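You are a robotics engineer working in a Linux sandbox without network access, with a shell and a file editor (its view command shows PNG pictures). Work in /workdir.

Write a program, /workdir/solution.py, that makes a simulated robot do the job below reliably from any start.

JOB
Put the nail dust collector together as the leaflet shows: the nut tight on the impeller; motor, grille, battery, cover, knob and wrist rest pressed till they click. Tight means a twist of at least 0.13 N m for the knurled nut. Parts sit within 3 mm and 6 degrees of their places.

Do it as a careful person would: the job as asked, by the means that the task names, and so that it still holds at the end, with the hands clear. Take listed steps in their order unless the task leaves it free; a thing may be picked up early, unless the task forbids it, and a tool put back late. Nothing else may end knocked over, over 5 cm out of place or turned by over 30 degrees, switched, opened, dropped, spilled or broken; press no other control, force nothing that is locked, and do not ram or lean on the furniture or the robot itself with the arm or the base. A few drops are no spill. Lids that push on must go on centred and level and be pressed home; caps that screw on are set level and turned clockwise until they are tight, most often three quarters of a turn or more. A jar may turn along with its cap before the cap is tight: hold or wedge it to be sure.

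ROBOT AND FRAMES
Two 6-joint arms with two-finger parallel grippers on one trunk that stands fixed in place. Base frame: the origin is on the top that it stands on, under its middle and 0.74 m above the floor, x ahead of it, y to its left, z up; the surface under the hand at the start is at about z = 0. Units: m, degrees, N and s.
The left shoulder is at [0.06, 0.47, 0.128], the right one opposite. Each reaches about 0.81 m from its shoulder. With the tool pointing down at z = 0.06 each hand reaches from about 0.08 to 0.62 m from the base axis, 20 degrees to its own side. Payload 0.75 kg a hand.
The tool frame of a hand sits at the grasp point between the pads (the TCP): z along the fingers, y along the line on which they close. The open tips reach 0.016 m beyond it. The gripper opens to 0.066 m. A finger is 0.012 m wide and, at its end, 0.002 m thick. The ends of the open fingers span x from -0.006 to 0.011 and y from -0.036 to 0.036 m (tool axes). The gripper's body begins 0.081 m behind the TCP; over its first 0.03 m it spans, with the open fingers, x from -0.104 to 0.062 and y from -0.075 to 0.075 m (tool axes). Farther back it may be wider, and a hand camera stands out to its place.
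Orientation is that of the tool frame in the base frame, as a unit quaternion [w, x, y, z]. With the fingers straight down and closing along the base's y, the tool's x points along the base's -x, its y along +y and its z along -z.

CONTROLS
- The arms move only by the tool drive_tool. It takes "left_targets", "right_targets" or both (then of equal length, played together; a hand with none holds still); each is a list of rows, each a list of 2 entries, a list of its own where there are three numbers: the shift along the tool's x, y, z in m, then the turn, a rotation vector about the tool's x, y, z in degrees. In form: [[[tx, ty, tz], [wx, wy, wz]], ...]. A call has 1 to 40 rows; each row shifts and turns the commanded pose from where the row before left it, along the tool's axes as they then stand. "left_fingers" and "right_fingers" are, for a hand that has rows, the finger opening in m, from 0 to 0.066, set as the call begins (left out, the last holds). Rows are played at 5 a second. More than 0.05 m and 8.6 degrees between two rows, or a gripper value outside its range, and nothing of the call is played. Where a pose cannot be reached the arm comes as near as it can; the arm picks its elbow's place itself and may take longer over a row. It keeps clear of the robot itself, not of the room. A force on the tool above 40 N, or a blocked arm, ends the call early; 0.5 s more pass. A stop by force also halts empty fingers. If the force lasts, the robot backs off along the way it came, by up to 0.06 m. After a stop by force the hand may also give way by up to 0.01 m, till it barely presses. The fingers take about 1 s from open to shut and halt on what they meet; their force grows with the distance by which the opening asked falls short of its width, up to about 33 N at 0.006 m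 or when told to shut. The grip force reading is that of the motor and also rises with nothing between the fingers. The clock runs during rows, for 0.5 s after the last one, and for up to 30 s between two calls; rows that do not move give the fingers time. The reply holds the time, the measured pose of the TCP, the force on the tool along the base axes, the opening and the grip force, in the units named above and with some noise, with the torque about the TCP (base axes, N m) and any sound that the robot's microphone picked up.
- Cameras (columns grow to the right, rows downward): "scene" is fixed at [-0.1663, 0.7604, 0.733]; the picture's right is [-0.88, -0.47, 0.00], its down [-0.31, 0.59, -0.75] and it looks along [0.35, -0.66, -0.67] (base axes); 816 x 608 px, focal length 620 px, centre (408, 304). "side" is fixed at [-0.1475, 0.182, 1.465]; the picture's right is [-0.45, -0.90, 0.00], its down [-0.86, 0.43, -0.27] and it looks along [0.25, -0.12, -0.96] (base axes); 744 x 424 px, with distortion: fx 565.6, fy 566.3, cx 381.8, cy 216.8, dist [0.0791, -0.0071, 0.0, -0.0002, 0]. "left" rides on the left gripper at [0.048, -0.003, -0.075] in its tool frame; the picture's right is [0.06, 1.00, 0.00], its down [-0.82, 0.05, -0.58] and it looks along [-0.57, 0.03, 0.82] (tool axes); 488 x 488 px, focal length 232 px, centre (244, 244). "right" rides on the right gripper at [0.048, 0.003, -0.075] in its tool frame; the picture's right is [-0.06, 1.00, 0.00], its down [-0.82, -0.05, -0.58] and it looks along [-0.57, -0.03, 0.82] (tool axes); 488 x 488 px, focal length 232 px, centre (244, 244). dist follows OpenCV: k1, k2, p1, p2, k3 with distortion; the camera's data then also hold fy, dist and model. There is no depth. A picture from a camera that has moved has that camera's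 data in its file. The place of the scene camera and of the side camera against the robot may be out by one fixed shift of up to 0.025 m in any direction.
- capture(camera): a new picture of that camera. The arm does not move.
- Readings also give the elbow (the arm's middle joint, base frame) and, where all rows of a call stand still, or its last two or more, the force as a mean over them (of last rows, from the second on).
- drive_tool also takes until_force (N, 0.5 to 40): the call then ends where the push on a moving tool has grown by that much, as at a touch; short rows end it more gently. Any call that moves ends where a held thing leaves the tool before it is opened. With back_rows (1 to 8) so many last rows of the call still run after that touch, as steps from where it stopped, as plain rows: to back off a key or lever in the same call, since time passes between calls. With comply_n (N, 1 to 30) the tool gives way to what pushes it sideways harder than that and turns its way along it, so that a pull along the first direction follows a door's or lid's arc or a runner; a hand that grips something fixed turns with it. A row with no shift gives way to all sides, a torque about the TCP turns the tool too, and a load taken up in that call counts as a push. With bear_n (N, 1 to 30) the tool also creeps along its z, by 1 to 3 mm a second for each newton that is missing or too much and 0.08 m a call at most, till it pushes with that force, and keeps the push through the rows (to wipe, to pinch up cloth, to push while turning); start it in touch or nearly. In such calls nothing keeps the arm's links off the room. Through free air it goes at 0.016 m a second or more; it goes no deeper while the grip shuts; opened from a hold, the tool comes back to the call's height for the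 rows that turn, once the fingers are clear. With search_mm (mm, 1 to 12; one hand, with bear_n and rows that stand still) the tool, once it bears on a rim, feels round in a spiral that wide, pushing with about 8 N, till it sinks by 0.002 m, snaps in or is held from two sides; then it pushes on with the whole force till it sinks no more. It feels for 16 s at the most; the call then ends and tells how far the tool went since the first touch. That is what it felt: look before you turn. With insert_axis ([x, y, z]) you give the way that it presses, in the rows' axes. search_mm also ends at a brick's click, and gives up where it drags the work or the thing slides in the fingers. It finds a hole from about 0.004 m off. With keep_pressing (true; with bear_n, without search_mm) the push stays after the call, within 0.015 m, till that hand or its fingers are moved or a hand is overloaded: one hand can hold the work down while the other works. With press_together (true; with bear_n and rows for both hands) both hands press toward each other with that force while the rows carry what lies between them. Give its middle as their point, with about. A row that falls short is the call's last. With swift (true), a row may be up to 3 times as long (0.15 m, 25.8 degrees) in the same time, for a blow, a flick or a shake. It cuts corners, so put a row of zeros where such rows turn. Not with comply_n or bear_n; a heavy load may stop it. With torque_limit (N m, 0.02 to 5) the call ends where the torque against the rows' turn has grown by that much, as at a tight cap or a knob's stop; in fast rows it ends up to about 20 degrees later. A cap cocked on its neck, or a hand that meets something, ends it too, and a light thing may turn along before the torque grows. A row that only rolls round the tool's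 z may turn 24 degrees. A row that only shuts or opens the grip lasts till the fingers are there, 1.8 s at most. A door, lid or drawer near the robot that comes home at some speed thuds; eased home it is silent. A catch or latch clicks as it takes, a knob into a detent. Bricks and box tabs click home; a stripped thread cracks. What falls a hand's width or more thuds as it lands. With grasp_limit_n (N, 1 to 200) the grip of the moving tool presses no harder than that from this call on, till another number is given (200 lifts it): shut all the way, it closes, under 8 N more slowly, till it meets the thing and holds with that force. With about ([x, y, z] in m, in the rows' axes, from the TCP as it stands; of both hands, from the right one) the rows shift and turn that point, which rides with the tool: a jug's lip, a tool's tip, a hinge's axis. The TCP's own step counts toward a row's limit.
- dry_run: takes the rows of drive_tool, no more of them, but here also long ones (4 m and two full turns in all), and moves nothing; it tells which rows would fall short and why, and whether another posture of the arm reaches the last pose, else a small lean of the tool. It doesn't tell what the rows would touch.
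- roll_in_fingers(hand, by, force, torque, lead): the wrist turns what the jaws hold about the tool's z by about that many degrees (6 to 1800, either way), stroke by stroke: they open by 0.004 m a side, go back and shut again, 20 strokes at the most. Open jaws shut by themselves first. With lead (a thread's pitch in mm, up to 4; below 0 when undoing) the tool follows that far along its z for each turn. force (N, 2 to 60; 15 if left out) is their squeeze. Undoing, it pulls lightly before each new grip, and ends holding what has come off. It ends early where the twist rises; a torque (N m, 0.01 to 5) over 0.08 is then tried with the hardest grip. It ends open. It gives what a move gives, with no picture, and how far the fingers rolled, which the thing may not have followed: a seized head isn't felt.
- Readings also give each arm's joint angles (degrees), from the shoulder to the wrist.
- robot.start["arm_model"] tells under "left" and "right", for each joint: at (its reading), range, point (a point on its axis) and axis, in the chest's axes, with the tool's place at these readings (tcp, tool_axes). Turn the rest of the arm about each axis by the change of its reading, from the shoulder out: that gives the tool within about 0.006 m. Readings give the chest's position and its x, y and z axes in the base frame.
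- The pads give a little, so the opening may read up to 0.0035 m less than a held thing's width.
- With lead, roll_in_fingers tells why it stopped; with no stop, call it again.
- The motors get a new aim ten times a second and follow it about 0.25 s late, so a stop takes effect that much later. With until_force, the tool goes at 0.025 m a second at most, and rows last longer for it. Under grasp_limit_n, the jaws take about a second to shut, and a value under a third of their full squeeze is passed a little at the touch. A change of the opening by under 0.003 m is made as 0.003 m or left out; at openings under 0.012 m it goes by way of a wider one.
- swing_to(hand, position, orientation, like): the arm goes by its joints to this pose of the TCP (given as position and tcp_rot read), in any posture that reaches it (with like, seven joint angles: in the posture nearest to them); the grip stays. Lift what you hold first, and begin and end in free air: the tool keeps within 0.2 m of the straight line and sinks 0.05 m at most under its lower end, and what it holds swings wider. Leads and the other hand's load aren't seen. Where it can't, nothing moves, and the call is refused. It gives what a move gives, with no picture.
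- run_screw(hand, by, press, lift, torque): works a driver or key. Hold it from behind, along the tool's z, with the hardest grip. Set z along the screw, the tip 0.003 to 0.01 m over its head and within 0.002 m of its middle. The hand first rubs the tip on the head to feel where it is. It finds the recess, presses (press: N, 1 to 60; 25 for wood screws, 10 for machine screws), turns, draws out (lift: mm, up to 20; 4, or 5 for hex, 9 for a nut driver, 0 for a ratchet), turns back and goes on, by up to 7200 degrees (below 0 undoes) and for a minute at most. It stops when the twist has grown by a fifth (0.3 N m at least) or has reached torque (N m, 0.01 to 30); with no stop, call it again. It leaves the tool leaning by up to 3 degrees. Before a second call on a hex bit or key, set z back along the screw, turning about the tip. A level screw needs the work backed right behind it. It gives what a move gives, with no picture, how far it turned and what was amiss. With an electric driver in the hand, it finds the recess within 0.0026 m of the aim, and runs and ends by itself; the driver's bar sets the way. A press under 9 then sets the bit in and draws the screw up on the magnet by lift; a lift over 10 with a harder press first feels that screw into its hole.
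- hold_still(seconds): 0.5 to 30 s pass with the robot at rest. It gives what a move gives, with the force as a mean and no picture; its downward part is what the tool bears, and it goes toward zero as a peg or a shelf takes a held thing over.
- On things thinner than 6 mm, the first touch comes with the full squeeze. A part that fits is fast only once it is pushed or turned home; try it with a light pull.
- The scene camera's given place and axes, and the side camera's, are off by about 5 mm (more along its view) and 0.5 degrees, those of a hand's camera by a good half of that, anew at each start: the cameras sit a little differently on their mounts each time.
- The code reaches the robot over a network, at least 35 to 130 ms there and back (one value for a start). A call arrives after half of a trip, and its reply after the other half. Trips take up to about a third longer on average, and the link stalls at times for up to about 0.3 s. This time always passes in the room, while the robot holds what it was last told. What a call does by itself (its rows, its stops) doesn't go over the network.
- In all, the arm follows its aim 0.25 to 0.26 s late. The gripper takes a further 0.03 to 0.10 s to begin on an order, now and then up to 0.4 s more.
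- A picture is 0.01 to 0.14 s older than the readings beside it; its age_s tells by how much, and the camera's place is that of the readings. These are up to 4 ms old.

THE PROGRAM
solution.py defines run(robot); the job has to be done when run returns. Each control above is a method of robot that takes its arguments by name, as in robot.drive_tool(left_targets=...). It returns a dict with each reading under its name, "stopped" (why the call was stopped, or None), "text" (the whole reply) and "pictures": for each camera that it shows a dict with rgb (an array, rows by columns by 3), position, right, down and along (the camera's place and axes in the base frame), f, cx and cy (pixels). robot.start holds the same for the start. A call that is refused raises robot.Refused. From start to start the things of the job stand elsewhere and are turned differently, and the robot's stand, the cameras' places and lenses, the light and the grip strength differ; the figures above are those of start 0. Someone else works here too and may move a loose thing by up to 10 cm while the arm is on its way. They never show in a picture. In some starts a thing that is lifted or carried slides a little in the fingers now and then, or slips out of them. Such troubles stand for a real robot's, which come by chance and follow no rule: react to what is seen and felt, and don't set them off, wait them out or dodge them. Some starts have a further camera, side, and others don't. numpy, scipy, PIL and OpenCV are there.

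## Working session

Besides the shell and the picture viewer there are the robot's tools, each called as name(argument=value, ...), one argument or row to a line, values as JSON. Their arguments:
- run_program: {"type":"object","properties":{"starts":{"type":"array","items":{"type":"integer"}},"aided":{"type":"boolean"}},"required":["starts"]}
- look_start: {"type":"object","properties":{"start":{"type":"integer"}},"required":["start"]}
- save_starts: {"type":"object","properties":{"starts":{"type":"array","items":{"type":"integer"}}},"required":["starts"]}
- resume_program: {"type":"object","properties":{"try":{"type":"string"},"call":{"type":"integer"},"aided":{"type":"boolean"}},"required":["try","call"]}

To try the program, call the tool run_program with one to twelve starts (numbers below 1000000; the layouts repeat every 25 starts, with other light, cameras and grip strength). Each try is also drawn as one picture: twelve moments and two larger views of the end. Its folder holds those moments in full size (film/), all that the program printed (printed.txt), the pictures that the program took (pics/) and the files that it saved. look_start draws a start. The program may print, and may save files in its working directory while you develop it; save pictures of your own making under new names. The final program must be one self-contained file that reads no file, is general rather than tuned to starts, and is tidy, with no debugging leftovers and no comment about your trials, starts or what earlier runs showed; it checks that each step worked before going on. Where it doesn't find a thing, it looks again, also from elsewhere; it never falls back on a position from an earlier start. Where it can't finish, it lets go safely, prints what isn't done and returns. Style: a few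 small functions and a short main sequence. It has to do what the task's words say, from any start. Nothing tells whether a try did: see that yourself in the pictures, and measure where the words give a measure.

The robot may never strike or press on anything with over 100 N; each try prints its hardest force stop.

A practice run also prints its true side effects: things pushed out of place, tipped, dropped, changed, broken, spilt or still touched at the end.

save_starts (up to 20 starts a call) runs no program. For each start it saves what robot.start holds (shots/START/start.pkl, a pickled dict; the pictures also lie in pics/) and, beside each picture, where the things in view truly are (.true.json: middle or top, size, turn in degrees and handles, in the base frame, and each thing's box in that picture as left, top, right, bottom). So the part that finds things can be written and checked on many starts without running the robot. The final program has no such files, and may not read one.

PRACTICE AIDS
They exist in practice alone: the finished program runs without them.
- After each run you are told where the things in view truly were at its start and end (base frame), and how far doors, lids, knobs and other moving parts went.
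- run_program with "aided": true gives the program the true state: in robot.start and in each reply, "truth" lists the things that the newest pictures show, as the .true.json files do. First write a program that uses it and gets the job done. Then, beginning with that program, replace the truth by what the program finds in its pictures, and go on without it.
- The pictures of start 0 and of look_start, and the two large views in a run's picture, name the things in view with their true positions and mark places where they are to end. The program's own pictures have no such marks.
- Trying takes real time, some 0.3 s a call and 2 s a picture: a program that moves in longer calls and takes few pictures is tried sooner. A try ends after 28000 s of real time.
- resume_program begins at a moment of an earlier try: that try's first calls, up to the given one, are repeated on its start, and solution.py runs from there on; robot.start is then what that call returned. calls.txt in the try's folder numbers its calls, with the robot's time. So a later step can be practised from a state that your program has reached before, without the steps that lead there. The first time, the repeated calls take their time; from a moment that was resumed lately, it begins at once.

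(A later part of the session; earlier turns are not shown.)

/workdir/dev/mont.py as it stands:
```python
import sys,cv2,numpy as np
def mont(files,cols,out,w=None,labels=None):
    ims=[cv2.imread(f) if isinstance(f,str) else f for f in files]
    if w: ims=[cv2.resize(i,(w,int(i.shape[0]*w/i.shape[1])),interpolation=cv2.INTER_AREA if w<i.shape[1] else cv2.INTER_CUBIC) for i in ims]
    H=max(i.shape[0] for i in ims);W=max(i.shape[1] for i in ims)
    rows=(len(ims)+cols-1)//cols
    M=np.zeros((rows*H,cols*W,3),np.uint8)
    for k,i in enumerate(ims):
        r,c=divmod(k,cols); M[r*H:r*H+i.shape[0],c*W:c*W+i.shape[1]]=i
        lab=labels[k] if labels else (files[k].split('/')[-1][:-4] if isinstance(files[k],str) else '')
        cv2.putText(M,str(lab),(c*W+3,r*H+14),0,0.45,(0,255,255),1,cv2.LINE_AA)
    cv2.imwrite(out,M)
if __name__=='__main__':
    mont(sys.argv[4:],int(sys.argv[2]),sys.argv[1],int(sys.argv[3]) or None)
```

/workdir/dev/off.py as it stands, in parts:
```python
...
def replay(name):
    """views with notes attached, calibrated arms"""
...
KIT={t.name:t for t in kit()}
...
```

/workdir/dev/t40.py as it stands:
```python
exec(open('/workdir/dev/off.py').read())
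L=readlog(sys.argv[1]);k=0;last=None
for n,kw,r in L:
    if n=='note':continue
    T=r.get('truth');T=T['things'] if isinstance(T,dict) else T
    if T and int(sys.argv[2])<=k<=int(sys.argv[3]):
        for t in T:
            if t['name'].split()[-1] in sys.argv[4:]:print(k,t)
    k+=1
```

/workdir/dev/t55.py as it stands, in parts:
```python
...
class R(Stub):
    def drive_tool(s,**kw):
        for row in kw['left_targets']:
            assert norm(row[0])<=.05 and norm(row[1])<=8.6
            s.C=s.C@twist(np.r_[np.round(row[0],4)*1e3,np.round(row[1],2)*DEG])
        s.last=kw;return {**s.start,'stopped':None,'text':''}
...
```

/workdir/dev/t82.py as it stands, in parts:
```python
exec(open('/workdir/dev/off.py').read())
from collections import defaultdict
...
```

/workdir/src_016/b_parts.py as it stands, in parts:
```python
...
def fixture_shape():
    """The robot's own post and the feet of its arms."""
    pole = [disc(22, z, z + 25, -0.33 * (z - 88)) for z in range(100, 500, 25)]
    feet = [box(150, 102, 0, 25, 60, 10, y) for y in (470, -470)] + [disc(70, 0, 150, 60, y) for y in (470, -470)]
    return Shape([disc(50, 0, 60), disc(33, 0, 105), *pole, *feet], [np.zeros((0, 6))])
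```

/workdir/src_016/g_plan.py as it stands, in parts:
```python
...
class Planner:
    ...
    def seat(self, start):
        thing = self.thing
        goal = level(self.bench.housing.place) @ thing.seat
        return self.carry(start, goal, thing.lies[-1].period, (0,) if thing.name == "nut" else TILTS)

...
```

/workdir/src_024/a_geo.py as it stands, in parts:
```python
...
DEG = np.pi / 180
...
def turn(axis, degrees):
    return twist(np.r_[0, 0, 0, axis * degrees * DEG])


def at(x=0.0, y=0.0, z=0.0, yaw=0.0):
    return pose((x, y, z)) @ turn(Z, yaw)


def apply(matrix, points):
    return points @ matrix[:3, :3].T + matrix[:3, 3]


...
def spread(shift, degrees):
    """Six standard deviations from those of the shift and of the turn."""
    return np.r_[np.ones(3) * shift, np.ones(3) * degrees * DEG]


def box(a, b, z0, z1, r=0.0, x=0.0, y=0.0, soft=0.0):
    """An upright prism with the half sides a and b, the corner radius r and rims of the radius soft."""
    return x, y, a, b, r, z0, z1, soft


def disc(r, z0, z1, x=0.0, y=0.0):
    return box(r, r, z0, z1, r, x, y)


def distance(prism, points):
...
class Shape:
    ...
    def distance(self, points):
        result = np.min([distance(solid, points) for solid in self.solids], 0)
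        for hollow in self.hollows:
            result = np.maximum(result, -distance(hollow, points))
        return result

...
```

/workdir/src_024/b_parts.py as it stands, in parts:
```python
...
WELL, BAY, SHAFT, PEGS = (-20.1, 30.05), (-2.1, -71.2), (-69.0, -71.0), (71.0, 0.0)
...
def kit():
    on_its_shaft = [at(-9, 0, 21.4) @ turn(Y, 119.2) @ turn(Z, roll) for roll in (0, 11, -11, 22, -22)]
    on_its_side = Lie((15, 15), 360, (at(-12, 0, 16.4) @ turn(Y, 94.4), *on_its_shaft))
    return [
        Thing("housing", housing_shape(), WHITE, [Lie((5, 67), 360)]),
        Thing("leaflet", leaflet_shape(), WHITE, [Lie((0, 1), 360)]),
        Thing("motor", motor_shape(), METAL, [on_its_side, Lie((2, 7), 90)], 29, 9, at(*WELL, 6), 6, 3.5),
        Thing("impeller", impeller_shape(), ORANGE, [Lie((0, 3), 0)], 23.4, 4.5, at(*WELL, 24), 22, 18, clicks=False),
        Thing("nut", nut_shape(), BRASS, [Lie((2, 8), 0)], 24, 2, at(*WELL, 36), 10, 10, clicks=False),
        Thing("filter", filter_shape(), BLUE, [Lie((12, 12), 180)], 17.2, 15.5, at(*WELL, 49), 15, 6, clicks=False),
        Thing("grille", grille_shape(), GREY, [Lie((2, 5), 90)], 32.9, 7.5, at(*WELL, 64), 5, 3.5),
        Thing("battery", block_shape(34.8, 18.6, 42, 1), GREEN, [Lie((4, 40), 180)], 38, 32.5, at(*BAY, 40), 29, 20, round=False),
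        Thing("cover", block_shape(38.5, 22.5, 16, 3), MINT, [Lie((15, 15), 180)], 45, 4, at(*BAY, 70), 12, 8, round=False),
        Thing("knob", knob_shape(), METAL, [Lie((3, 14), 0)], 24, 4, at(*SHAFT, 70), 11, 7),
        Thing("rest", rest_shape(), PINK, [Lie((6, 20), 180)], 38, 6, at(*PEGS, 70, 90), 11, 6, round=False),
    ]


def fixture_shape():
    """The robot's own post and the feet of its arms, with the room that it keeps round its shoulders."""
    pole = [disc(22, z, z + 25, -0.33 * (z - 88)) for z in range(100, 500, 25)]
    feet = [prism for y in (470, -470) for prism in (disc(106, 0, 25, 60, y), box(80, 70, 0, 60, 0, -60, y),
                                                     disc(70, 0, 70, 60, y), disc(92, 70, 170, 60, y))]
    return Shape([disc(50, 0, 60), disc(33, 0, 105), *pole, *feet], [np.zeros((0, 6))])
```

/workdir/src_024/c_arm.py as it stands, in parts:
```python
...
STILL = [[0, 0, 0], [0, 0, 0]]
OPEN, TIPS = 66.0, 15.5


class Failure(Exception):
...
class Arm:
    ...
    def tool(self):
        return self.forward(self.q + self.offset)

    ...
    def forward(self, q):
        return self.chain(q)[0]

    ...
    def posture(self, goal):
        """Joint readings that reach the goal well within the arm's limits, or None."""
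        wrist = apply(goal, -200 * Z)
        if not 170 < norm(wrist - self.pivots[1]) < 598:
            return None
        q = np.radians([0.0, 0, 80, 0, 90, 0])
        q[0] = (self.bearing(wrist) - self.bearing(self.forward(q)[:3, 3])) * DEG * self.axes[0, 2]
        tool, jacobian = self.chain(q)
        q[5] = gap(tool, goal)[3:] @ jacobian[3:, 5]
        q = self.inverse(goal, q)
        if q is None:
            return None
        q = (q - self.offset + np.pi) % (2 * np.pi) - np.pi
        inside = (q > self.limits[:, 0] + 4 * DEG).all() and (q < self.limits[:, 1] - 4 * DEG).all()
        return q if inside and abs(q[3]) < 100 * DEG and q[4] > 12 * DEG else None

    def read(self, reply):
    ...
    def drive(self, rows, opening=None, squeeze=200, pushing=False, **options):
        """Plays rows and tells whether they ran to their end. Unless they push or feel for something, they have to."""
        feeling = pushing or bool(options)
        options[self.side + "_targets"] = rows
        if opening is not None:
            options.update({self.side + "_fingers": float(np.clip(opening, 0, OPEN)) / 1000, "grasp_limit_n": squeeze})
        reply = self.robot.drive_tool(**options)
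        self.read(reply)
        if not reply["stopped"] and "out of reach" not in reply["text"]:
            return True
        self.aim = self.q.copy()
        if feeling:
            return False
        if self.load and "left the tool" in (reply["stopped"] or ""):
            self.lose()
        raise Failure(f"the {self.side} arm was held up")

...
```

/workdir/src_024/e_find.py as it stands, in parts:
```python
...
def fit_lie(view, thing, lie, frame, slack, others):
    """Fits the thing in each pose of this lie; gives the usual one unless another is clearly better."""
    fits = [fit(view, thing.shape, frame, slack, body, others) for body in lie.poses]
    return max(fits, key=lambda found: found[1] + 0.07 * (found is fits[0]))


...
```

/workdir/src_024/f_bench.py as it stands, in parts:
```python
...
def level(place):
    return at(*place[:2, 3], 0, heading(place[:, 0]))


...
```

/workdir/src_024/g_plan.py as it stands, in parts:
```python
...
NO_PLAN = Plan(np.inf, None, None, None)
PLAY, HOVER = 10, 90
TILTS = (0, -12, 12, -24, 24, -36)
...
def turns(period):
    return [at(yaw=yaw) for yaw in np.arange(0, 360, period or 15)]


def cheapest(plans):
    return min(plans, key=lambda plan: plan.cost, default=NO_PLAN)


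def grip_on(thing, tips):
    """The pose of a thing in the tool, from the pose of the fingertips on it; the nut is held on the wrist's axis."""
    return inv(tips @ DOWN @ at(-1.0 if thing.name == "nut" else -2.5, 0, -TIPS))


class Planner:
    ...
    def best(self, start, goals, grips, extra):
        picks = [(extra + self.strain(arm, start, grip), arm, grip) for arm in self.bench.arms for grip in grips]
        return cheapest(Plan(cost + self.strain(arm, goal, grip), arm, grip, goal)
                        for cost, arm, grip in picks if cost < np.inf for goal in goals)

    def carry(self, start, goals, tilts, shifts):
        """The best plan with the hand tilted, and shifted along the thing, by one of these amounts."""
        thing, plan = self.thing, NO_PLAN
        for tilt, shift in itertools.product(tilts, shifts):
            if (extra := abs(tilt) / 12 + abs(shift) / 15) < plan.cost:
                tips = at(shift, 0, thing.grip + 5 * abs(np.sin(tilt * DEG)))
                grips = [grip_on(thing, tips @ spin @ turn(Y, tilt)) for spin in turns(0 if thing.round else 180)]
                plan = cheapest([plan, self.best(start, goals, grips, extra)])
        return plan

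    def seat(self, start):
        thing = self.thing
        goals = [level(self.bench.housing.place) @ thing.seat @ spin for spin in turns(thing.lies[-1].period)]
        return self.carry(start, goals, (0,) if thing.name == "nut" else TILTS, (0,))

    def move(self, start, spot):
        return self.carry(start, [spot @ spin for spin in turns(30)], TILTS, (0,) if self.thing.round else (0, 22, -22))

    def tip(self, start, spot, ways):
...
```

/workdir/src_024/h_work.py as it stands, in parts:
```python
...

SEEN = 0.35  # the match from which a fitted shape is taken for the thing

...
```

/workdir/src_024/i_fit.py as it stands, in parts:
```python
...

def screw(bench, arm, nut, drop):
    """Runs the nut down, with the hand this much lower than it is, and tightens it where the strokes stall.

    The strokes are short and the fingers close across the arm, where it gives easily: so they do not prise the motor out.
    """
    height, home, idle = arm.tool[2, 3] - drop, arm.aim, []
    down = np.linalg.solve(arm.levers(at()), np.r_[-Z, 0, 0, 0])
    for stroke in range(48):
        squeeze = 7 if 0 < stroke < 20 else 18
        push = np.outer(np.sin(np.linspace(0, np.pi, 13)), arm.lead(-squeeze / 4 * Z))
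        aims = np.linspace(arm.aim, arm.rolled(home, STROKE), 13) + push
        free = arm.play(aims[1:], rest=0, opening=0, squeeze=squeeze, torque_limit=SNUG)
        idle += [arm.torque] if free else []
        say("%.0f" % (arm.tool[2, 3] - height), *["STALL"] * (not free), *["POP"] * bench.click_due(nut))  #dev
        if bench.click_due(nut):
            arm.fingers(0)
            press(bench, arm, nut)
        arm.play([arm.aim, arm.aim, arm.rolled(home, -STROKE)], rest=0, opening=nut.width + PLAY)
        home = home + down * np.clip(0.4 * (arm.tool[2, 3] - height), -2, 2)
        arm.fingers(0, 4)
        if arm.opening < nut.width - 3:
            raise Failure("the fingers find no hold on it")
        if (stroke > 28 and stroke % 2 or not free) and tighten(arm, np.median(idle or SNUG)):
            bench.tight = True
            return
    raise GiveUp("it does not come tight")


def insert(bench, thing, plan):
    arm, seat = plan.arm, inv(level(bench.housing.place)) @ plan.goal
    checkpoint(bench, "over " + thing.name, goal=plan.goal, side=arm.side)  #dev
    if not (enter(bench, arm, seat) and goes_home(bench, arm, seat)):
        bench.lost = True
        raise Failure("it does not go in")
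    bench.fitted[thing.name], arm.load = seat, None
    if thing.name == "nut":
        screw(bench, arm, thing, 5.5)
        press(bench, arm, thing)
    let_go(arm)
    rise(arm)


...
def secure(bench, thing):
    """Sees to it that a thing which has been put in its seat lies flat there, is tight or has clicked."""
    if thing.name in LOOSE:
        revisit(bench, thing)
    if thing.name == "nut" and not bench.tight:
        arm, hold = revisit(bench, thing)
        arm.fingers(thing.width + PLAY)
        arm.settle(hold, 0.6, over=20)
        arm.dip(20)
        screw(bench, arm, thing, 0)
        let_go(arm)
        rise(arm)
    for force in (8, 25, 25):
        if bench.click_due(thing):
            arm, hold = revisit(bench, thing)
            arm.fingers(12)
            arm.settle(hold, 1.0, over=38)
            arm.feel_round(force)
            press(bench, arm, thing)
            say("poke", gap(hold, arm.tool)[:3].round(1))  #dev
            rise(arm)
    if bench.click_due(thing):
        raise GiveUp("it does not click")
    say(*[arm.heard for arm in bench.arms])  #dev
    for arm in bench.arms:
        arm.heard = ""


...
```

```bash
cd /workdir && python3 dev/calls.py 024_start16 435 493 | cut -c1-170; python3 dev/t40.py 024_start16 443 493 knob | awk '{$2="";$3="";$4=""; print}' | uniq -f1 | cut -c1-170
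```

```text
435 r 9 2.4s tips [310.6 -22.2 124.4] z [-0.8 -1.8] q5 63 F [0.3, 0.8, -3.0] T -0.04 o 56.5 0.1  
436 r 12 3.4s tips [ 396.7 -137.9   94.5] z [0.3 0.3] q5 3 F [5.7, 7.6, -0.8] T -0.05 o 65.6 0.1 right_fingers=0.066 grasp_limit_n=200  
    measure knob m0.81 [ 392.1 -141.8    1.2] [-2.7 -1.1  1. ] [0.1 0.2 0. ] 
438 r 11 3.0s tips [ 394.5 -136.5   31. ] z [0.3 0.7] q5 2 F [1.0, 1.1, 1.8] T -0.09 o 33.7 0.1 right_fingers=0.034 grasp_limit_n=200  
    measure knob m0.81 [ 392.7 -142.4    1.9] [ 0.6 -0.5  0.7] [ 0. -0. -0.] 
440 r 8 2.4s tips [ 394.1 -140.7   26.5] z [-0.1  0.1] q5 2 F [-0.5, 0.8, 1.6] T -0.12 o 33.7 0.0  
441 r 8 2.2s tips [ 394.5 -140.5    5.5] z [-0.1  0.2] q5 2 F [0.3, -1.1, 2.1] T 0.05 o 33.7 0.0  
    measure knob m0.58 [ 392.7 -142.5    1.9] [ 0.  -0.2  0. ] [ 0. -0. -0.] 
    pick {'name': 'knob', 'err': array([-0.14, -0.07,  0.45, -0.  , -0.  , -0.  ])}
443 r 6 2.2s tips [ 394.3 -140.6    4.9] z [-0.1  0. ] q5 2 F [-1.0, -1.2, 3.7] T -0.1 o 22.9 31.1 right_fingers=0.0 grasp_limit_n=200  
    load knob m0.80 [-0.5 -0.1 -0.1] [-0.1 -0.7 -0. ]
445 r 12 3.1s tips [ 392.1 -141.6  102.8] z [-1.1 -0.9] q5 2 F [-0.4, -0.1, -3.4] T -0.01 o 22.9 31.4  
    load knob m0.81 [-0.2 -0.1  0.2] [-0.2 -0.4 -0. ]
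447 r 24 5.7s tips [246.7 -16.3 114.7] z [0.8 0.6] q5 -4 F [1.4, 1.3, 1.0] T -0.05 o 22.9 31.5  
    load knob m0.77 [-0.   0.1 -0.1] [-0.  -0.3 -0. ]
    housing  m0.79 [311.5  53.2   0.2] [-0.7 -0.  -0.4] [-0.4  0.2 -0.1] 73
449 r 7 2.2s tips [242.9 -15.1  95.5] z [-0.4 -1.8] q5 -4 F [-2.1, -8.8, -1.4] T 0.09 o 22.9 30.9  
    load knob m0.71 [-0.   0.1  0.1] [0.1 0.  0. ]
    housing  m0.94 [311.6  53.5  -1.2] [ 0.   0.3 -1.4] [ 1.3 -0.   0. ] 71
451 r 8 2.5s tips [243.3 -15.9  88.6] z [-0.1  0.4] q5 -4 F [-1.1, 1.5, 2.3] T -0.08 o 22.9 31.0  
452 r 8 2.3s tips [244.4 -17.4  88.1] z [0.3 0.1] q5 -5 F [0.8, 2.3, 0.8] T -0.03 o 22.9 30.5  
    load knob m0.74 [ 0.  -0.  -0.1] [0.1 0.2 0. ]
    housing  m0.80 [311.9  53.4   0.2] [ 0.3 -0.1  1.5] [-1.2 -0.1 -0.1] 72
454 r 8 2.5s tips [242.9 -17.3  89.2] z [-0.3 -1.1] q5 -4 F [-0.7, -3.4, -0.5] T -0.07 o 22.9 31.7  
455 r 8 2.2s tips [244.2 -15.1  89.2] z [-0.1 -0.6] q5 -4 F [-0.8, -0.2, -0.4] T -0.05 o 22.9 31.9  
456 r 5 1.7s tips [244.  -15.7  79.2] z [-0.4 -1.7] q5 -4 F [-1.8, -4.7, 0.7] T -0.01 o 22.9 31.4  
    load knob m0.71 [ 0.2 -0.  -0.4] [ 0.1 -0.1  0. ]
    housing  m0.90 [311.4  53.4  -1.7] [-0.5 -0.  -1.9] [1.5 0.1 0.1] 69
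    tap {'name': 'knob', 'way': array([ 0.05,  2.2 , -1.73]), 'spot': array([-0.03, -0.03,  0.  ])}
458 r 5 1.8s tips [244.8 -15.6  81.5] z [-0.4 -1.8] q5 -4 F [1.3, 1.7, -3.1] T 0.05 o 22.9 30.8  
    load knob m0.74 [ 0. -0. -0.] [0.1 0.  0. ]
    housing  m0.89 [311.5  53.4  -1.8] [ 0.2  0.  -0.1] [-0.1  0.1  0. ] 70
460 r 8 2.4s tips [245.5 -16.3  86.8] z [-0.4  0.9] q5 -5 F [-0.6, 0.8, 2.6] T -0.1 o 22.9 31.7  
461 r 8 2.3s tips [244.7 -17.1  86.4] z [-0.6  0.6] q5 -5 F [0.8, 3.9, 1.1] T 0.01 o 22.9 31.5  
    load knob m0.76 [-0.1  0.   0.5] [0.1 0.3 0. ]
    housing  m0.79 [312.   53.5  -0.1] [0.4 0.1 1.7] [-1.5 -0.2 -0. ] 70
463 r 8 2.4s tips [243.9 -15.   89.5] z [-0.3 -0.6] q5 -4 F [-0.6, -2.2, 1.4] T -0.06 o 22.9 31.1  
464 r 8 2.2s tips [244.5 -16.   90.1] z [-0.1 -0.9] q5 -5 F [-1.7, -3.2, 0.6] T 0.04 o 22.9 30.8  
465 r 8 2.2s tips [244.1 -15.9  91.3] z [-0.2 -1. ] q5 -5 F [-0.9, -1.7, -0.6] T 0.02 o 22.9 30.9  
466 r 8 2.3s tips [244.8 -14.6  92.4] z [-0.1 -0.8] q5 -4 F [-0.8, 0.1, 0.9] T -0.04 o 22.9 31.0  
467 r 8 2.2s tips [245.7 -13.8  90.1] z [-0.3 -0.5] q5 -5 F [-0.2, -1.2, 2.3] T -0.05 o 22.9 31.1  
468 r 8 2.2s tips [244.  -14.9  90. ] z [-0.8 -0.6] q5 -5 F [0.7, 2.2, 0.6] T -0.01 o 22.9 30.8  
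469 r 8 2.2s tips [245.  -15.2  90.2] z [-0.5 -0.8] q5 -5 F [0.3, 1.3, 0.6] T 0.04 o 22.9 30.5  
470 r 8 2.2s tips [243.9 -15.7  89.9] z [-0.8 -1. ] q5 -5 F [-0.2, -2.1, -1.1] T -0.04 o 22.9 31.0  
471 r 8 2.2s tips [243.9 -16.2  90. ] z [-0.8 -1.1] q5 -5 F [-2.1, -4.1, -1.2] T 0.05 o 22.9 30.8  
472 r 8 2.2s tips [244.4 -15.4  90.1] z [-0.7 -0.9] q5 -5 F [0.7, 0.9, 1.0] T 0.01 o 22.9 31.0  
473 r 5 1.6s tips [244.  -16.3  81.4] z [-1.2 -1.8] q5 -5 F [-1.7, -5.2, 1.7] T -0.06 o 22.9 31.3  
    load knob m0.74 [ 0.1 -0.  -0.3] [ 0.1 -0.1  0. ]
    housing  m0.90 [311.4  53.4  -2. ] [-0.6 -0.1 -1.9] [ 1.7  0.2 -0. ] 69
    tap {'name': 'knob', 'way': array([-0.01,  1.71,  0.82]), 'spot': array([-0.03, -0.03,  0.  ])}
475 r 5 1.8s tips [243.8 -15.8  85.2] z [-1.1 -1.5] q5 -5 F [0.8, 3.4, -1.7] T -0.02 o 22.9 31.2  
    load knob m0.74 [-0.  -0.   0.1] [ 0.1 -0.1  0. ]
    housing  m0.88 [311.4  53.5  -2. ] [-0.   0.2  0. ] [ 0.   0.  -0.1] 70
477 r 8 2.5s tips [244.1 -18.   85.8] z [-0.8  1. ] q5 -5 F [0.1, 0.8, 2.6] T -0.05 o 22.9 31.3  
    load knob m0.75 [-0.1  0.   0.2] [0.1 0.2 0. ]
    housing  m0.81 [312.   53.4   0.3] [ 0.7 -0.1  2.3] [-1.7 -0.2  0.1] 71
479 r 8 2.5s tips [244.5 -15.7  92. ] z [-0.8 -0.4] q5 -5 F [-0.4, 0.8, 2.6] T -0.04 o 22.9 31.0  
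480 r 5 1.6s tips [244.7 -16.   79.1] z [-1.2 -1.6] q5 -5 F [0.3, -2.1, 2.3] T 0.01 o 22.9 31.0  
    load knob m0.75 [ 0.1  0.  -0.3] [0.1 0.  0. ]
    housing  m0.91 [311.5  53.4  -1.9] [-0.6 -0.  -2.3] [ 1.7  0.1 -0. ] 68
    tap {'name': 'knob', 'way': array([ 0.75,  2.05, -1.43]), 'spot': array([-0.03, -0.03,  0.  ])}
482 r 5 1.8s tips [244.9 -15.9  81.2] z [-1.1 -1.5] q5 -5 F [2.2, 4.9, -2.7] T -0.01 o 22.9 31.2  
    load knob m0.73 [-0.  -0.1  0.1] [0.1 0.  0. ]
    housing  m0.80 [311.9  53.6  -0. ] [0.4 0.2 1.9] [-1.6  0.  -0. ] 69
484 r 8 2.5s tips [244.9 -14.9  89.4] z [-1.  -0.5] q5 -5 F [-0.7, 0.9, 2.4] T -0.1 o 22.9 30.9  
485 r 8 2.2s tips [244.5 -16.5  89.3] z [-1.1 -0.9] q5 -5 F [-0.3, -1.1, 0.1] T 0.01 o 22.9 30.7  
486 r 8 2.2s tips [244.6 -15.1  89. ] z [-1.1 -0.6] q5 -5 F [1.1, 2.5, 0.5] T -0.01 o 22.9 31.1  
    load knob m0.78 [-0.1  0.   0.3] [0.1 0.1 0. ]
    housing  m0.82 [312.   53.6   0.2] [ 0.1 -0.   0.2] [-0.1 -0.1  0.1] 71
488 r 5 1.8s tips [244.6 -15.9  77. ] z [-1.7 -1.9] q5 -5 F [-2.0, -6.7, -0.6] T 0.04 o 22.9 30.8  
    load knob m0.68 [ 0.2  0.  -0.5] [0.1 0.  0. ]
    housing  m0.90 [311.4  53.6  -2. ] [-0.6  0.  -2.1] [ 1.6  0.2 -0.1] 67
    tap {'name': 'knob', 'way': array([ 0.54,  1.77, -3.53]), 'spot': array([-0.03, -0.03,  0.  ])}
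490 r 7 2.5s tips [244.8 -15.4  74.5] z [-1.6 -1.6] q5 -5 F [-0.8, -2.8, 13.4] T -0.02 o 22.9 31.0  
491 r 11 2.8s tips [244.6 -15.6  73.5] z [-1.6 -1.7] q5 -5 F [-3.5, -8.1, 6.3] T 0.06 o 22.9 31.4 snap 
492 r 3 1.4s tips [242.2 -14.9  69.9] z [-1.7 -1.8] q5 -5 F [-3.5, -5.9, 4.2] T -0.02 o 34.8 0.0 right_fingers=0.035 grasp_limit_n=200  
493 r 10 2.6s tips [241.7 -15.3 123.4] z [-2.2 -2.8] q5 -5 F [0.1, 1.2, -3.1] T 0.06 o 34.8 0.1  
443    'centre': [0.389, -0.145, 0.008], 'size': [0.024, 0.024, 0.016], 'yaw': 106.0, 'tilt': 0, 'foot_top_z': [0.0, 0.016]}
445    'centre': [0.387, -0.147, 0.106], 'size': [0.024, 0.024, 0.016], 'yaw': 106.0, 'tilt': 1, 'foot_top_z': [0.098, 0.115]}
447    'centre': [0.243, -0.022, 0.119], 'size': [0.024, 0.024, 0.016], 'yaw': 137.0, 'tilt': 1, 'foot_top_z': [0.111, 0.127]}
449    'centre': [0.239, -0.02, 0.1], 'size': [0.024, 0.024, 0.016], 'yaw': 137.0, 'tilt': 2, 'foot_top_z': [0.092, 0.108]}
451    'centre': [0.239, -0.021, 0.093], 'size': [0.024, 0.024, 0.016], 'yaw': 137.0, 'tilt': 1, 'foot_top_z': [0.085, 0.101]}
452    'centre': [0.241, -0.023, 0.092], 'size': [0.024, 0.024, 0.016], 'yaw': 137.0, 'tilt': 0, 'foot_top_z': [0.084, 0.101]}
454    'centre': [0.239, -0.023, 0.094], 'size': [0.024, 0.024, 0.016], 'yaw': 137.0, 'tilt': 1, 'foot_top_z': [0.085, 0.102]}
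455    'centre': [0.24, -0.021, 0.094], 'size': [0.024, 0.024, 0.016], 'yaw': 137.0, 'tilt': 1, 'foot_top_z': [0.085, 0.102]}
456    'centre': [0.24, -0.021, 0.084], 'size': [0.024, 0.024, 0.016], 'yaw': 137.0, 'tilt': 2, 'foot_top_z': [0.075, 0.092]}
458    'centre': [0.241, -0.021, 0.086], 'size': [0.024, 0.024, 0.016], 'yaw': 137.0, 'tilt': 2, 'foot_top_z': [0.078, 0.095]}
460    'centre': [0.242, -0.022, 0.091], 'size': [0.024, 0.024, 0.016], 'yaw': 137.0, 'tilt': 1, 'foot_top_z': [0.083, 0.099]}
461    'centre': [0.241, -0.023, 0.091], 'size': [0.024, 0.024, 0.016], 'yaw': 137.0, 'tilt': 1, 'foot_top_z': [0.083, 0.099]}
463    'centre': [0.24, -0.02, 0.094], 'size': [0.024, 0.024, 0.016], 'yaw': 137.0, 'tilt': 0, 'foot_top_z': [0.086, 0.102]}
464    'centre': [0.241, -0.022, 0.095], 'size': [0.024, 0.024, 0.016], 'yaw': 137.0, 'tilt': 1, 'foot_top_z': [0.086, 0.103]}
465    'centre': [0.24, -0.021, 0.096], 'size': [0.024, 0.024, 0.016], 'yaw': 137.0, 'tilt': 1, 'foot_top_z': [0.088, 0.104]}
466    'centre': [0.241, -0.02, 0.097], 'size': [0.024, 0.024, 0.016], 'yaw': 137.0, 'tilt': 1, 'foot_top_z': [0.089, 0.105]}
467    'centre': [0.242, -0.019, 0.095], 'size': [0.024, 0.024, 0.016], 'yaw': 137.0, 'tilt': 0, 'foot_top_z': [0.087, 0.103]}
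468    'centre': [0.24, -0.02, 0.095], 'size': [0.024, 0.024, 0.016], 'yaw': 137.0, 'tilt': 1, 'foot_top_z': [0.086, 0.103]}
469    'centre': [0.241, -0.021, 0.095], 'size': [0.024, 0.024, 0.016], 'yaw': 137.0, 'tilt': 1, 'foot_top_z': [0.086, 0.103]}
470    'centre': [0.24, -0.021, 0.095], 'size': [0.024, 0.024, 0.016], 'yaw': 137.0, 'tilt': 1, 'foot_top_z': [0.086, 0.103]}
471    'centre': [0.24, -0.022, 0.095], 'size': [0.024, 0.024, 0.016], 'yaw': 137.0, 'tilt': 1, 'foot_top_z': [0.086, 0.103]}
472    'centre': [0.241, -0.021, 0.095], 'size': [0.024, 0.024, 0.016], 'yaw': 137.0, 'tilt': 1, 'foot_top_z': [0.086, 0.103]}
473    'centre': [0.24, -0.021, 0.086], 'size': [0.024, 0.024, 0.016], 'yaw': 137.0, 'tilt': 2, 'foot_top_z': [0.078, 0.095]}
475    'centre': [0.24, -0.021, 0.09], 'size': [0.024, 0.024, 0.016], 'yaw': 137.0, 'tilt': 2, 'foot_top_z': [0.081, 0.098]}
477    'centre': [0.24, -0.024, 0.09], 'size': [0.024, 0.024, 0.016], 'yaw': 137.0, 'tilt': 1, 'foot_top_z': [0.082, 0.098]}
479    'centre': [0.241, -0.021, 0.096], 'size': [0.024, 0.024, 0.016], 'yaw': 137.0, 'tilt': 1, 'foot_top_z': [0.088, 0.105]}
480    'centre': [0.241, -0.021, 0.084], 'size': [0.024, 0.024, 0.016], 'yaw': 137.0, 'tilt': 2, 'foot_top_z': [0.075, 0.092]}
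482    'centre': [0.241, -0.021, 0.086], 'size': [0.024, 0.024, 0.016], 'yaw': 137.0, 'tilt': 2, 'foot_top_z': [0.077, 0.094]}
484    'centre': [0.241, -0.02, 0.094], 'size': [0.024, 0.024, 0.016], 'yaw': 137.0, 'tilt': 1, 'foot_top_z': [0.086, 0.102]}
485    'centre': [0.241, -0.022, 0.094], 'size': [0.024, 0.024, 0.016], 'yaw': 137.0, 'tilt': 1, 'foot_top_z': [0.085, 0.102]}
486    'centre': [0.241, -0.021, 0.093], 'size': [0.024, 0.024, 0.016], 'yaw': 137.0, 'tilt': 1, 'foot_top_z': [0.085, 0.102]}
488    'centre': [0.241, -0.021, 0.082], 'size': [0.024, 0.024, 0.016], 'yaw': 137.0, 'tilt': 2, 'foot_top_z': [0.073, 0.09]}
490    'centre': [0.241, -0.021, 0.079], 'size': [0.024, 0.024, 0.016], 'yaw': 137.0, 'tilt': 2, 'foot_top_z': [0.071, 0.087]}
491    'centre': [0.241, -0.021, 0.078], 'size': [0.024, 0.024, 0.016], 'yaw': 137.0, 'tilt': 1, 'foot_top_z': [0.07, 0.086]}
492    'centre': [0.241, -0.021, 0.078], 'size': [0.024, 0.024, 0.016], 'yaw': 137.0, 'tilt': 0, 'foot_top_z': [0.07, 0.086]}
```

```bash
cd /workdir && python3 dev/calls.py 024_start19 378 424 | cut -c1-190; python3 dev/t40.py 024_start19 380 424 pack | awk '{$2="";$3="";$4=""; print}' | uniq -f1 | cut -c1-170
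```

```text
378 r 3 1.2s tips [ 425.4 -301.2   28.5] z [-0.1  0.3] q5 -16 F [0.1, -0.7, 2.1] T 0.07 o 48.0 0.1  
    measure battery m0.66 [ 423.1 -302.5   -0.8] [-1.  -0.5  2.1] [-0.1  0.  -0.9] 
    pick {'name': 'battery', 'err': array([ 0.41,  0.74,  1.06, -0.  , -0.01, -0.  ])}
380 r 6 2.1s tips [ 425.4 -301.6   28.3] z [ 0. -0.] q5 -15 F [1.8, 0.2, 4.9] T -0.08 o 37.4 33.1 right_fingers=0.0 grasp_limit_n=200  
    load battery m0.68 [ 0.3  0.2 -0.7] [-0.   0.6 -0.2]
382 r 13 3.4s tips [ 421.2 -303.1  125.8] z [-1.3 -0.6] q5 -15 F [-0.3, 1.3, -5.0] T 0.0 o 37.4 32.9  
    load battery m0.82 [ 0.1 -0.2 -0.7] [-0.2 -0.  -0.3]
384 r 11 2.9s tips [ 316.5 -172.1  140. ] z [0.7 0.3] q5 48 F [4.8, 5.7, -1.9] T 0.09 o 37.4 33.1  
    load battery m0.82 [ 0.1 -0.   0.5] [-0.   1.1 -0.1]
    hidden {'shown': 27}
386 r 8 2.4s tips [ 314.1 -169.4  112.4] z [2.2 0.4] q5 50 F [0.3, 0.0, 1.5] T 0.01 o 37.4 32.7  
387 r 8 2.2s tips [ 313.1 -172.4  111.8] z [2.6 1.7] q5 48 F [-0.8, 1.6, 0.2] T -0.11 o 37.4 33.0  
    load battery m0.90 [ 2.1  0.1 -1.8] [0.2 0.6 0.3]
    hidden {'shown': 30}
389 r 8 2.3s tips [ 313.7 -171.   102.9] z [2.8 0.8] q5 49 F [-1.0, -0.2, 0.4] T -0.09 o 37.4 32.9  
390 r 8 2.2s tips [ 314.8 -171.5  102.3] z [3.  0.6] q5 49 F [2.3, 4.1, -1.9] T -0.07 o 37.4 33.4  
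    load battery m0.89 [-2.1 -0.   1.5] [-0.1 -1.4 -0.4]
    housing  m0.97 [ 313.1 -100.    -0.1] [ 0.7  0.7 -0.6] [-0.  -0.2  0. ] 40
392 r 8 2.4s tips [ 314.  -170.2  102.1] z [1.5 0.8] q5 49 F [-0.6, 1.3, 1.4] T -0.13 o 37.4 33.3  
393 r 8 2.2s tips [ 313.  -171.9  102.1] z [1.2 0.4] q5 49 F [-2.2, -2.4, -1.7] T -0.02 o 37.4 33.4  
394 r 8 2.2s tips [ 312.8 -171.7  102.3] z [1.1 0.4] q5 48 F [-2.4, -3.8, -3.6] T 0.03 o 37.4 32.6  
395 r 8 2.2s tips [ 313.9 -171.3  102.1] z [1.4 0.6] q5 48 F [-1.5, -0.4, -2.3] T -0.07 o 37.4 33.3  
396 r 8 2.2s tips [ 314.5 -170.4  102.3] z [1.5 0.8] q5 49 F [0.0, -0.5, -1.1] T -0.08 o 37.4 32.9  
397 r 8 2.2s tips [ 314.  -171.   102.5] z [1.4 0.7] q5 48 F [-3.1, -2.7, -2.9] T 0.01 o 37.4 33.1  
398 r 5 1.6s tips [ 314.3 -171.    91.6] z [ 0.5 -0.3] q5 48 F [-0.9, -0.2, -0.2] T -0.03 o 37.4 33.0  
    load battery m0.95 [ 0.6 -0.  -0.4] [-0.  -0.2  0.1]
    hidden {'shown': 34}
    tap {'name': 'battery', 'way': array([-0.39, -0.26, -5.14]), 'spot': array([-0.03, -0.03,  0.  ])}
400 r 10 2.7s tips [ 314.7 -171.    70.1] z [ 0.7 -0.2] q5 48 F [-1.4, -1.7, 10.6] T -0.08 o 37.4 33.0  
401 r 11 2.8s tips [ 314.7 -170.9   70. ] z [ 0.7 -0.1] q5 48 F [-3.9, -4.9, 8.1] T 0.02 o 37.4 32.7  
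402 r 11 2.8s tips [ 314.7 -170.9   70. ] z [ 0.7 -0.1] q5 48 F [-2.7, -2.8, 9.2] T 0.02 o 37.4 33.3  
403 r 11 2.8s tips [ 314.7 -170.9   70. ] z [0.7 0.1] q5 48 F [-2.8, -2.8, 7.6] T -0.01 o 37.4 32.8  
    load battery m0.82 [-0.2 -0.   0.3] [0.  0.6 0.1]
    housing  m0.99 [313.  -99.9   0.5] [-0.1  0.1  0.6] [ 0.1 -0.1  0.1] 36
405 r 3 2.4s tips [ 315.2 -172.5   70.3] z [ 0.7 -0.2] q5 48 F [-1.0, -1.3, 0.4] T 0.01 o 49.4 0.0 right_fingers=0.049 grasp_limit_n=200  
406 r 9 2.4s tips [ 314.4 -172.2  127.7] z [ 0.4 -0.2] q5 48 F [-0.8, 0.1, -3.6] T -0.06 o 49.4 0.0  
407 r 3 1.3s tips [ 313.9 -172.7  138.4] z [-0.1 -0.1] q5 48 F [-1.4, -0.7, -4.2] T 0.1 o 65.9 0.0 right_fingers=0.066 grasp_limit_n=200  
    housing  m0.99 [313.5 -99.6   0.1] [ 0.4  0.3 -0.4] [-0.   0.1 -0.1] 58
    after {'name': 'battery', 'way': array([-0.76,  0.06,  3.  ,  0.  ,  0.01,  0.  ]), 'match': np.float64(0.9391937239810954)}
409 r 6 2.6s tips [ 313.9 -172.1  140.4] z [ 0. -0.] q5 48 F [-0.2, 0.1, -3.3] T 0.06 o 12.2 0.0 right_fingers=0.012 grasp_limit_n=200  
410 r 8 2.2s tips [ 317.1 -168.4  114.9] z [0.7 0.9] q5 49 F [0.4, 0.0, 1.5] T 0.06 o 12.2 0.1  
411 r 6 1.8s tips [ 314.1 -172.6  110.2] z [-0.1 -0.3] q5 49 F [1.2, 0.2, 1.3] T -0.09 o 12.2 0.1  
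412 r 6 1.8s tips [ 313.6 -172.1  109.7] z [-0.2 -0.3] q5 49 F [-3.8, -4.9, -0.8] T -0.02 o 12.2 0.0  
413 r 6 1.8s tips [ 313.7 -171.   110.4] z [-0.1  0.1] q5 48 F [1.2, -0.1, -2.1] T 0.07 o 12.2 0.0  
414 r 6 1.8s tips [ 312.2 -173.2  110.2] z [-0.4 -0.5] q5 48 F [-2.5, -4.4, -0.9] T 0.05 o 12.2 0.0  
415 r 6 1.8s tips [ 314.1 -170.1  109.7] z [-0.2  0.1] q5 48 F [-1.7, -3.2, -1.4] T 0.01 o 12.2 0.1  
416 r 6 1.8s tips [ 313.7 -170.7  109.6] z [-0.2 -0. ] q5 48 F [5.4, 6.4, 0.0] T 0.02 o 12.2 0.1  
417 r 6 1.8s tips [ 314.6 -170.9  109.5] z [ 0.2 -0.1] q5 49 F [3.2, 2.9, -0.3] T 0.0 o 12.2 0.1  
418 r 6 1.8s tips [ 314.  -170.8  109.8] z [ 0.1 -0. ] q5 49 F [1.4, 1.7, -3.0] T 0.04 o 12.2 0.0  
419 r 6 1.7s tips [ 313.9 -171.1  110.1] z [-0.1 -0.1] q5 49 F [-1.6, -1.6, -1.7] T 0.1 o 12.2 0.1  
420 r 6 1.8s tips [ 314.1 -169.8  110.4] z [0.1 0.3] q5 49 F [3.0, 4.9, 1.0] T 0.0 o 12.2 0.2  
421 r 6 1.8s tips [ 314.2 -169.9  110.5] z [0.1 0.3] q5 48 F [0.5, -0.2, 0.1] T 0.01 o 12.2 0.1  
422 r 15 19.2s tips [ 312.8 -171.9   82. ] z [1.1 0.9] q5 48 F [-4.7, -6.3, 13.1] T -0.1 o 13.0 2.0 bear_n=8 search_mm=2.5 snap 
423 r 10 1.0s tips [ 312.7 -172.2   81.9] z [1.1 0.8] q5 48 F [-0.2, -0.4, 1.5] T -0.02 o 12.3 0.5 until_force=0.5  stopped in row 2 (right hand): the force on the tool changed by as much as
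424 r 9 2.4s tips [ 311.8 -173.1  125.3] z [0.8 0.4] q5 49 F [-0.8, -0.4, -3.6] T -0.02 o 12.2 0.0  
380    'centre': [0.419, -0.304, 0.021], 'size': [0.038, 0.07, 0.042], 'yaw': 129.0, 'tilt': 0, 'foot_top_z': [0.0, 0.042]}
382    'centre': [0.415, -0.306, 0.119], 'size': [0.038, 0.07, 0.042], 'yaw': 128.0, 'tilt': 1, 'foot_top_z': [0.097, 0.141]}
384    'centre': [0.31, -0.173, 0.133], 'size': [0.038, 0.07, 0.042], 'yaw': 90.0, 'tilt': 1, 'foot_top_z': [0.112, 0.155]}
386    'centre': [0.307, -0.17, 0.106], 'size': [0.038, 0.07, 0.042], 'yaw': 90.0, 'tilt': 2, 'foot_top_z': [0.083, 0.128]}
387    'centre': [0.307, -0.173, 0.105], 'size': [0.038, 0.07, 0.042], 'yaw': 90.0, 'tilt': 3, 'foot_top_z': [0.082, 0.128]}
389    'centre': [0.307, -0.171, 0.096], 'size': [0.038, 0.07, 0.042], 'yaw': 91.0, 'tilt': 3, 'foot_top_z': [0.073, 0.119]}
390    'centre': [0.309, -0.172, 0.096], 'size': [0.038, 0.07, 0.042], 'yaw': 91.0, 'tilt': 3, 'foot_top_z': [0.073, 0.119]}
392    'centre': [0.307, -0.171, 0.095], 'size': [0.038, 0.07, 0.042], 'yaw': 90.0, 'tilt': 2, 'foot_top_z': [0.073, 0.118]}
393    'centre': [0.306, -0.172, 0.095], 'size': [0.038, 0.07, 0.042], 'yaw': 90.0, 'tilt': 1, 'foot_top_z': [0.073, 0.117]}
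394    'centre': [0.306, -0.172, 0.096], 'size': [0.038, 0.07, 0.042], 'yaw': 90.0, 'tilt': 1, 'foot_top_z': [0.074, 0.117]}
395    'centre': [0.307, -0.172, 0.096], 'size': [0.038, 0.07, 0.042], 'yaw': 90.0, 'tilt': 2, 'foot_top_z': [0.074, 0.118]}
396    'centre': [0.308, -0.171, 0.096], 'size': [0.038, 0.07, 0.042], 'yaw': 90.0, 'tilt': 2, 'foot_top_z': [0.073, 0.118]}
397    'centre': [0.307, -0.172, 0.096], 'size': [0.038, 0.07, 0.042], 'yaw': 91.0, 'tilt': 2, 'foot_top_z': [0.074, 0.118]}
398    'centre': [0.307, -0.171, 0.085], 'size': [0.038, 0.07, 0.042], 'yaw': 91.0, 'tilt': 1, 'foot_top_z': [0.063, 0.106]}
400    'centre': [0.308, -0.171, 0.063], 'size': [0.038, 0.07, 0.042], 'yaw': 90.0, 'tilt': 1, 'foot_top_z': [0.042, 0.085]}
422    'centre': [0.308, -0.171, 0.061], 'size': [0.038, 0.07, 0.042], 'yaw': 90.0, 'tilt': 0, 'foot_top_z': [0.04, 0.082]}
```

```bash
cd /workdir && cat > dev/t83.py <<'EOF'
exec(open('/workdir/dev/off.py').read())
L,arms,V=replay('023_start7')
for v in V:
    if v.name=='rest' and 'measure' in v.notes:
        n=v.notes['measure'];t=KIT['rest'];t.place=n['prior']
        place,m=fit_lie(v,t,t.lies[0],level(n['prior']),spread((4,4,2),(.3,.3,4)),[])
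        tr=[x for x in v.truth or [] if 'rest' in x['name']]
        print(v.call,round(n['match'],2),round(m,2),place[:3,3].round(),tr and tr[0]['centre'])
EOF
python3 dev/t83.py
cat > dev/t84.py <<'EOF'
exec(open('/workdir/dev/off.py').read())
for run in sys.argv[1:]:
    L,arms,V=replay(run);H=None;hs=[]
    for n,kw,r in L[1:]:
        if n=='note' and kw['tag']=='housing' and kw['match']>.5 and not hs:H=kw['place']
        if n=='drive_tool':
            s='left' if 'left_targets' in kw else 'right';a=arms[s];a.read(r)
            if 'torque_limit' in kw:hs.append(apply(a.tool,TIPS*Z)[2]-apply(H,np.r_[WELL,36])[2])
    if hs:print(run,np.round(hs[:4],1),np.round(np.median(hs[4:]),1),np.round(hs[-1],1))
EOF
python3 dev/t84.py $(ls runs | grep "^02[234]")
```

```text
455 0.0 0.0 [ 308. -336.    0.] [0.321, -0.422, 0.013]
457 0.62 0.03 [ 270. -431.   -1.] [0.321, -0.422, 0.013]
459 0.66 0.08 [ 270. -432.    1.] [0.321, -0.422, 0.013]
464 0.62 0.12 [ 271. -432.    1.] [0.321, -0.422, 0.013]
022_start11 [ 6.9  1.1  0.3 -0.4] 2.5 1.6
022_start3 [6.2 2.8 1.1 0.4] 0.2 1.4
022_start4 [ 5.3  1.9 -0.9 -1.3] -0.3 3.0
022_start5 [ 8.7 -3.6 -0.5  1.3] 4.0 -7.3
022_start7 [ 4.5 -2.8 -6.4 -4.7] 0.6 -0.3
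022_start9 [ 5.9 -1.6 -1.2 -1.2] -0.6 3.3
023_start1 [6.2 1.6 1.3 0.1] 1.3 1.3
023_start13 [ 5.9 -0.1 -0.4 -1. ] -0.2 -0.0
023_start14 [ 5.9 -0.4  0.2  0.5] 1.2 1.2
023_start2 [ 5.4 -1.1 -2.9 -3.3] 0.0 -1.2
023_start3 [ 6.5  3.   2.2 -1.1] 1.1 1.1
023_start6 [ 7.1  0.  -0.4  2.6] 2.8 -0.7
023_start7 [ 5.4  1.6  0.8 -2.2] 0.7 0.5
024_start10 [8.6 5.9 4.2 3.2] 3.6 3.2
024_start12 [ 5.2 -0.6 -0.7 -2.2] -0.0 0.4
024_start15 [ 3.9 -0.7 -0.9 -0.7] -0.4 0.3
024_start16 [10.   6.5  5.7  4.8] 4.7 4.5
024_start17 [-0.3  0.1 -0.3 -2. ] -6.2 3.4
024_start18 [7.4 4.7 3.2 1.4] 1.7 1.7
024_start19 [ 5.4  0.6 -0.3 -0.7] -0.1 0.0
024_start20 [5.9 1.9 0.5 0.3] -0.0 0.1
```

```bash
cd /workdir && python3 - <<'EOF'
import re
def sub(f,a,b):
    s=open(f).read(); assert s.count(a)==1,(f,a,s.count(a)); open(f,'w').write(s.replace(a,b))
sub('src/c_arm.py','''OPEN, TIPS = 66.0, 15.5
''','''OPEN, TIPS = 66.0, 15.5
PALM, GUARD = box(23, 56, -200, -40), 124  # the robot keeps this box on its hand so far from the axis of its shoulder
''')
sub('src/c_arm.py','''        return q if inside and abs(q[3]) < 100 * DEG and q[4] > 12 * DEG else None
''','''        shoulder = apply(inv(self.forward(q)), np.array([(*self.pivots[0, :2], z) for z in (60, 85, 110, 132)]))
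        clear = distance(PALM, shoulder).min() > GUARD
        return q if inside and clear and abs(q[3]) < 100 * DEG and q[4] > 12 * DEG else None
''')
sub('src/b_parts.py','''    """The robot's own post and the feet of its arms, with the room that it keeps round its shoulders."""''','''    """The robot's own post and the feet of its arms."""''')
sub('src/b_parts.py','''    feet = [prism for y in (470, -470) for prism in (disc(106, 0, 25, 60, y), box(80, 70, 0, 60, 0, -60, y),
                                                     disc(70, 0, 70, 60, y), disc(92, 70, 170, 60, y))]
''','''    feet = [prism for y in (470, -470)
            for prism in (disc(106, 0, 25, 60, y), box(80, 70, 0, 60, 0, -60, y), disc(72, 0, 170, 60, y))]
''')
sub('src/b_parts.py','38, 32.5, at(*BAY, 40)','38, 33.5, at(*BAY, 40)')
sub('src/g_plan.py','''    def carry(self, start, goals, tilts, shifts):
        """The best plan with the hand tilted, and shifted along the thing, by one of these amounts."""
        thing, plan = self.thing, NO_PLAN
        for tilt, shift in itertools.product(tilts, shifts):
            if (extra := abs(tilt) / 12 + abs(shift) / 15) < plan.cost:
                tips = at(shift, 0, thing.grip + 5 * abs(np.sin(tilt * DEG)))
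                grips = [grip_on(thing, tips @ spin @ turn(Y, tilt)) for spin in turns(0 if thing.round else 180)]
                plan = cheapest([plan, self.best(start, goals, grips, extra)])
        return plan
''','''    def carry(self, start, goals, tilts, shifts=(0,), leans=(0,)):
        """The best plan with the hand tilted, shifted along the thing and leant across it by one of these amounts."""
        thing, plan = self.thing, NO_PLAN
        for lean, tilt, shift in itertools.product(leans, tilts, shifts):
            if (extra := abs(lean) / 3 + abs(tilt) / 12 + abs(shift) / 15) < plan.cost:
                height = max(thing.grip, 2 + (thing.width + PLAY) / 2 * abs(lean) * DEG) + 5 * abs(tilt) * DEG
                grips = [grip_on(thing, at(shift, 0, height) @ spin @ turn(X, lean) @ turn(Y, tilt))
                         for spin in turns(0 if thing.round else 180)]
                plan = cheapest([plan, self.best(start, goals, grips, extra)])
        return plan
''')
sub('src/g_plan.py','''(0,) if thing.name == "nut" else TILTS, (0,))''','''(0,) if thing.name == "nut" else TILTS)''')
sub('src/g_plan.py','''        return self.carry(start, [spot @ spin for spin in turns(30)], TILTS, (0,) if self.thing.round else (0, 22, -22))
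''','''        dodges = () if self.thing.round else ((0, 22, -22), (0, 12, -12))
        return self.carry(start, [spot @ spin for spin in turns(30)], TILTS, *dodges)
''')
sub('src/h_work.py','SEEN = 0.35 ','SEEN = 0.27 ')
sub('src/i_fit.py','''def screw(bench, arm, nut, drop):
    """Runs the nut down, with the hand this much lower than it is, and tightens it where the strokes stall.
''','''def screw(bench, arm, nut):
    """Runs the nut down and tightens it where the strokes stall.
''')
sub('src/i_fit.py','''    height, home, idle = arm.tool[2, 3] - drop, arm.aim, []
''','''    height, home, idle = (bench.housing.place @ nut.seat)[2, 3] + nut.grip + TIPS, arm.aim, []
''')
sub('src/i_fit.py','screw(bench, arm, thing, 5.5)','screw(bench, arm, thing)')
sub('src/i_fit.py','screw(bench, arm, thing, 0)','screw(bench, arm, thing)')
EOF
cat dev/t9.py
```

```text
exec(open('/workdir/dev/off.py').read())
def mkbench(n):
    r=Stub();r.start=pickle.load(open(f'/workdir/shots/{n}/start.pkl','rb'));b=Bench(r);T=truth(n)
    for k,t in b.things.items():
        c,yaw=T[k]
        if k=='housing':t.place=at(c[0],c[1],0,yaw+90)
        elif k=='leaflet':t.place=at(c[0],c[1],0,yaw+90)@at(-96)
        elif k=='motor':t.place=at(c[0],c[1],0,yaw+MY)@at(-8)@t.lies[0].poses[POSE]
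        elif k in('battery','cover'):t.place=at(c[0],c[1],0,yaw+90)
        else:t.place=at(c[0],c[1],0,yaw)
    return b
MY=0;POSE=int(os.environ.get("POSE",0))
def desc(p,start):
    if p.cost==np.inf:return 'NONE'
    t=start@inv(p.grip);g=p.goal@inv(p.grip)
    return f"{p.arm.side[0]}{p.cost:.1f}/t{np.degrees(np.arccos(min(1,-g[2,2]))):.0f}"
if __name__=='__main__':
  for n in map(int,sys.argv[1:]):
    b=mkbench(n);out=[];t0=time.time()
    for name in 'motor impeller nut filter grille battery cover knob rest'.split():
        t=b.things[name];s=name[:3]+':'
        for k in range(3):
            try:p,fin=Planner(b,t).next_leg()
            except GiveUp:s+='NONE';break
            s+=desc(p,t.place)
            if fin:break
            s+=f'>({p.goal[0,3]:.0f},{p.goal[1,3]:.0f})';t.place=level(p.goal) if p.goal[2,2]>.5 else p.goal
        out.append(s);b.fitted[name]=t.seat
    print(n,' '.join(out),f'{time.time()-t0:.0f}s',flush=True)
```

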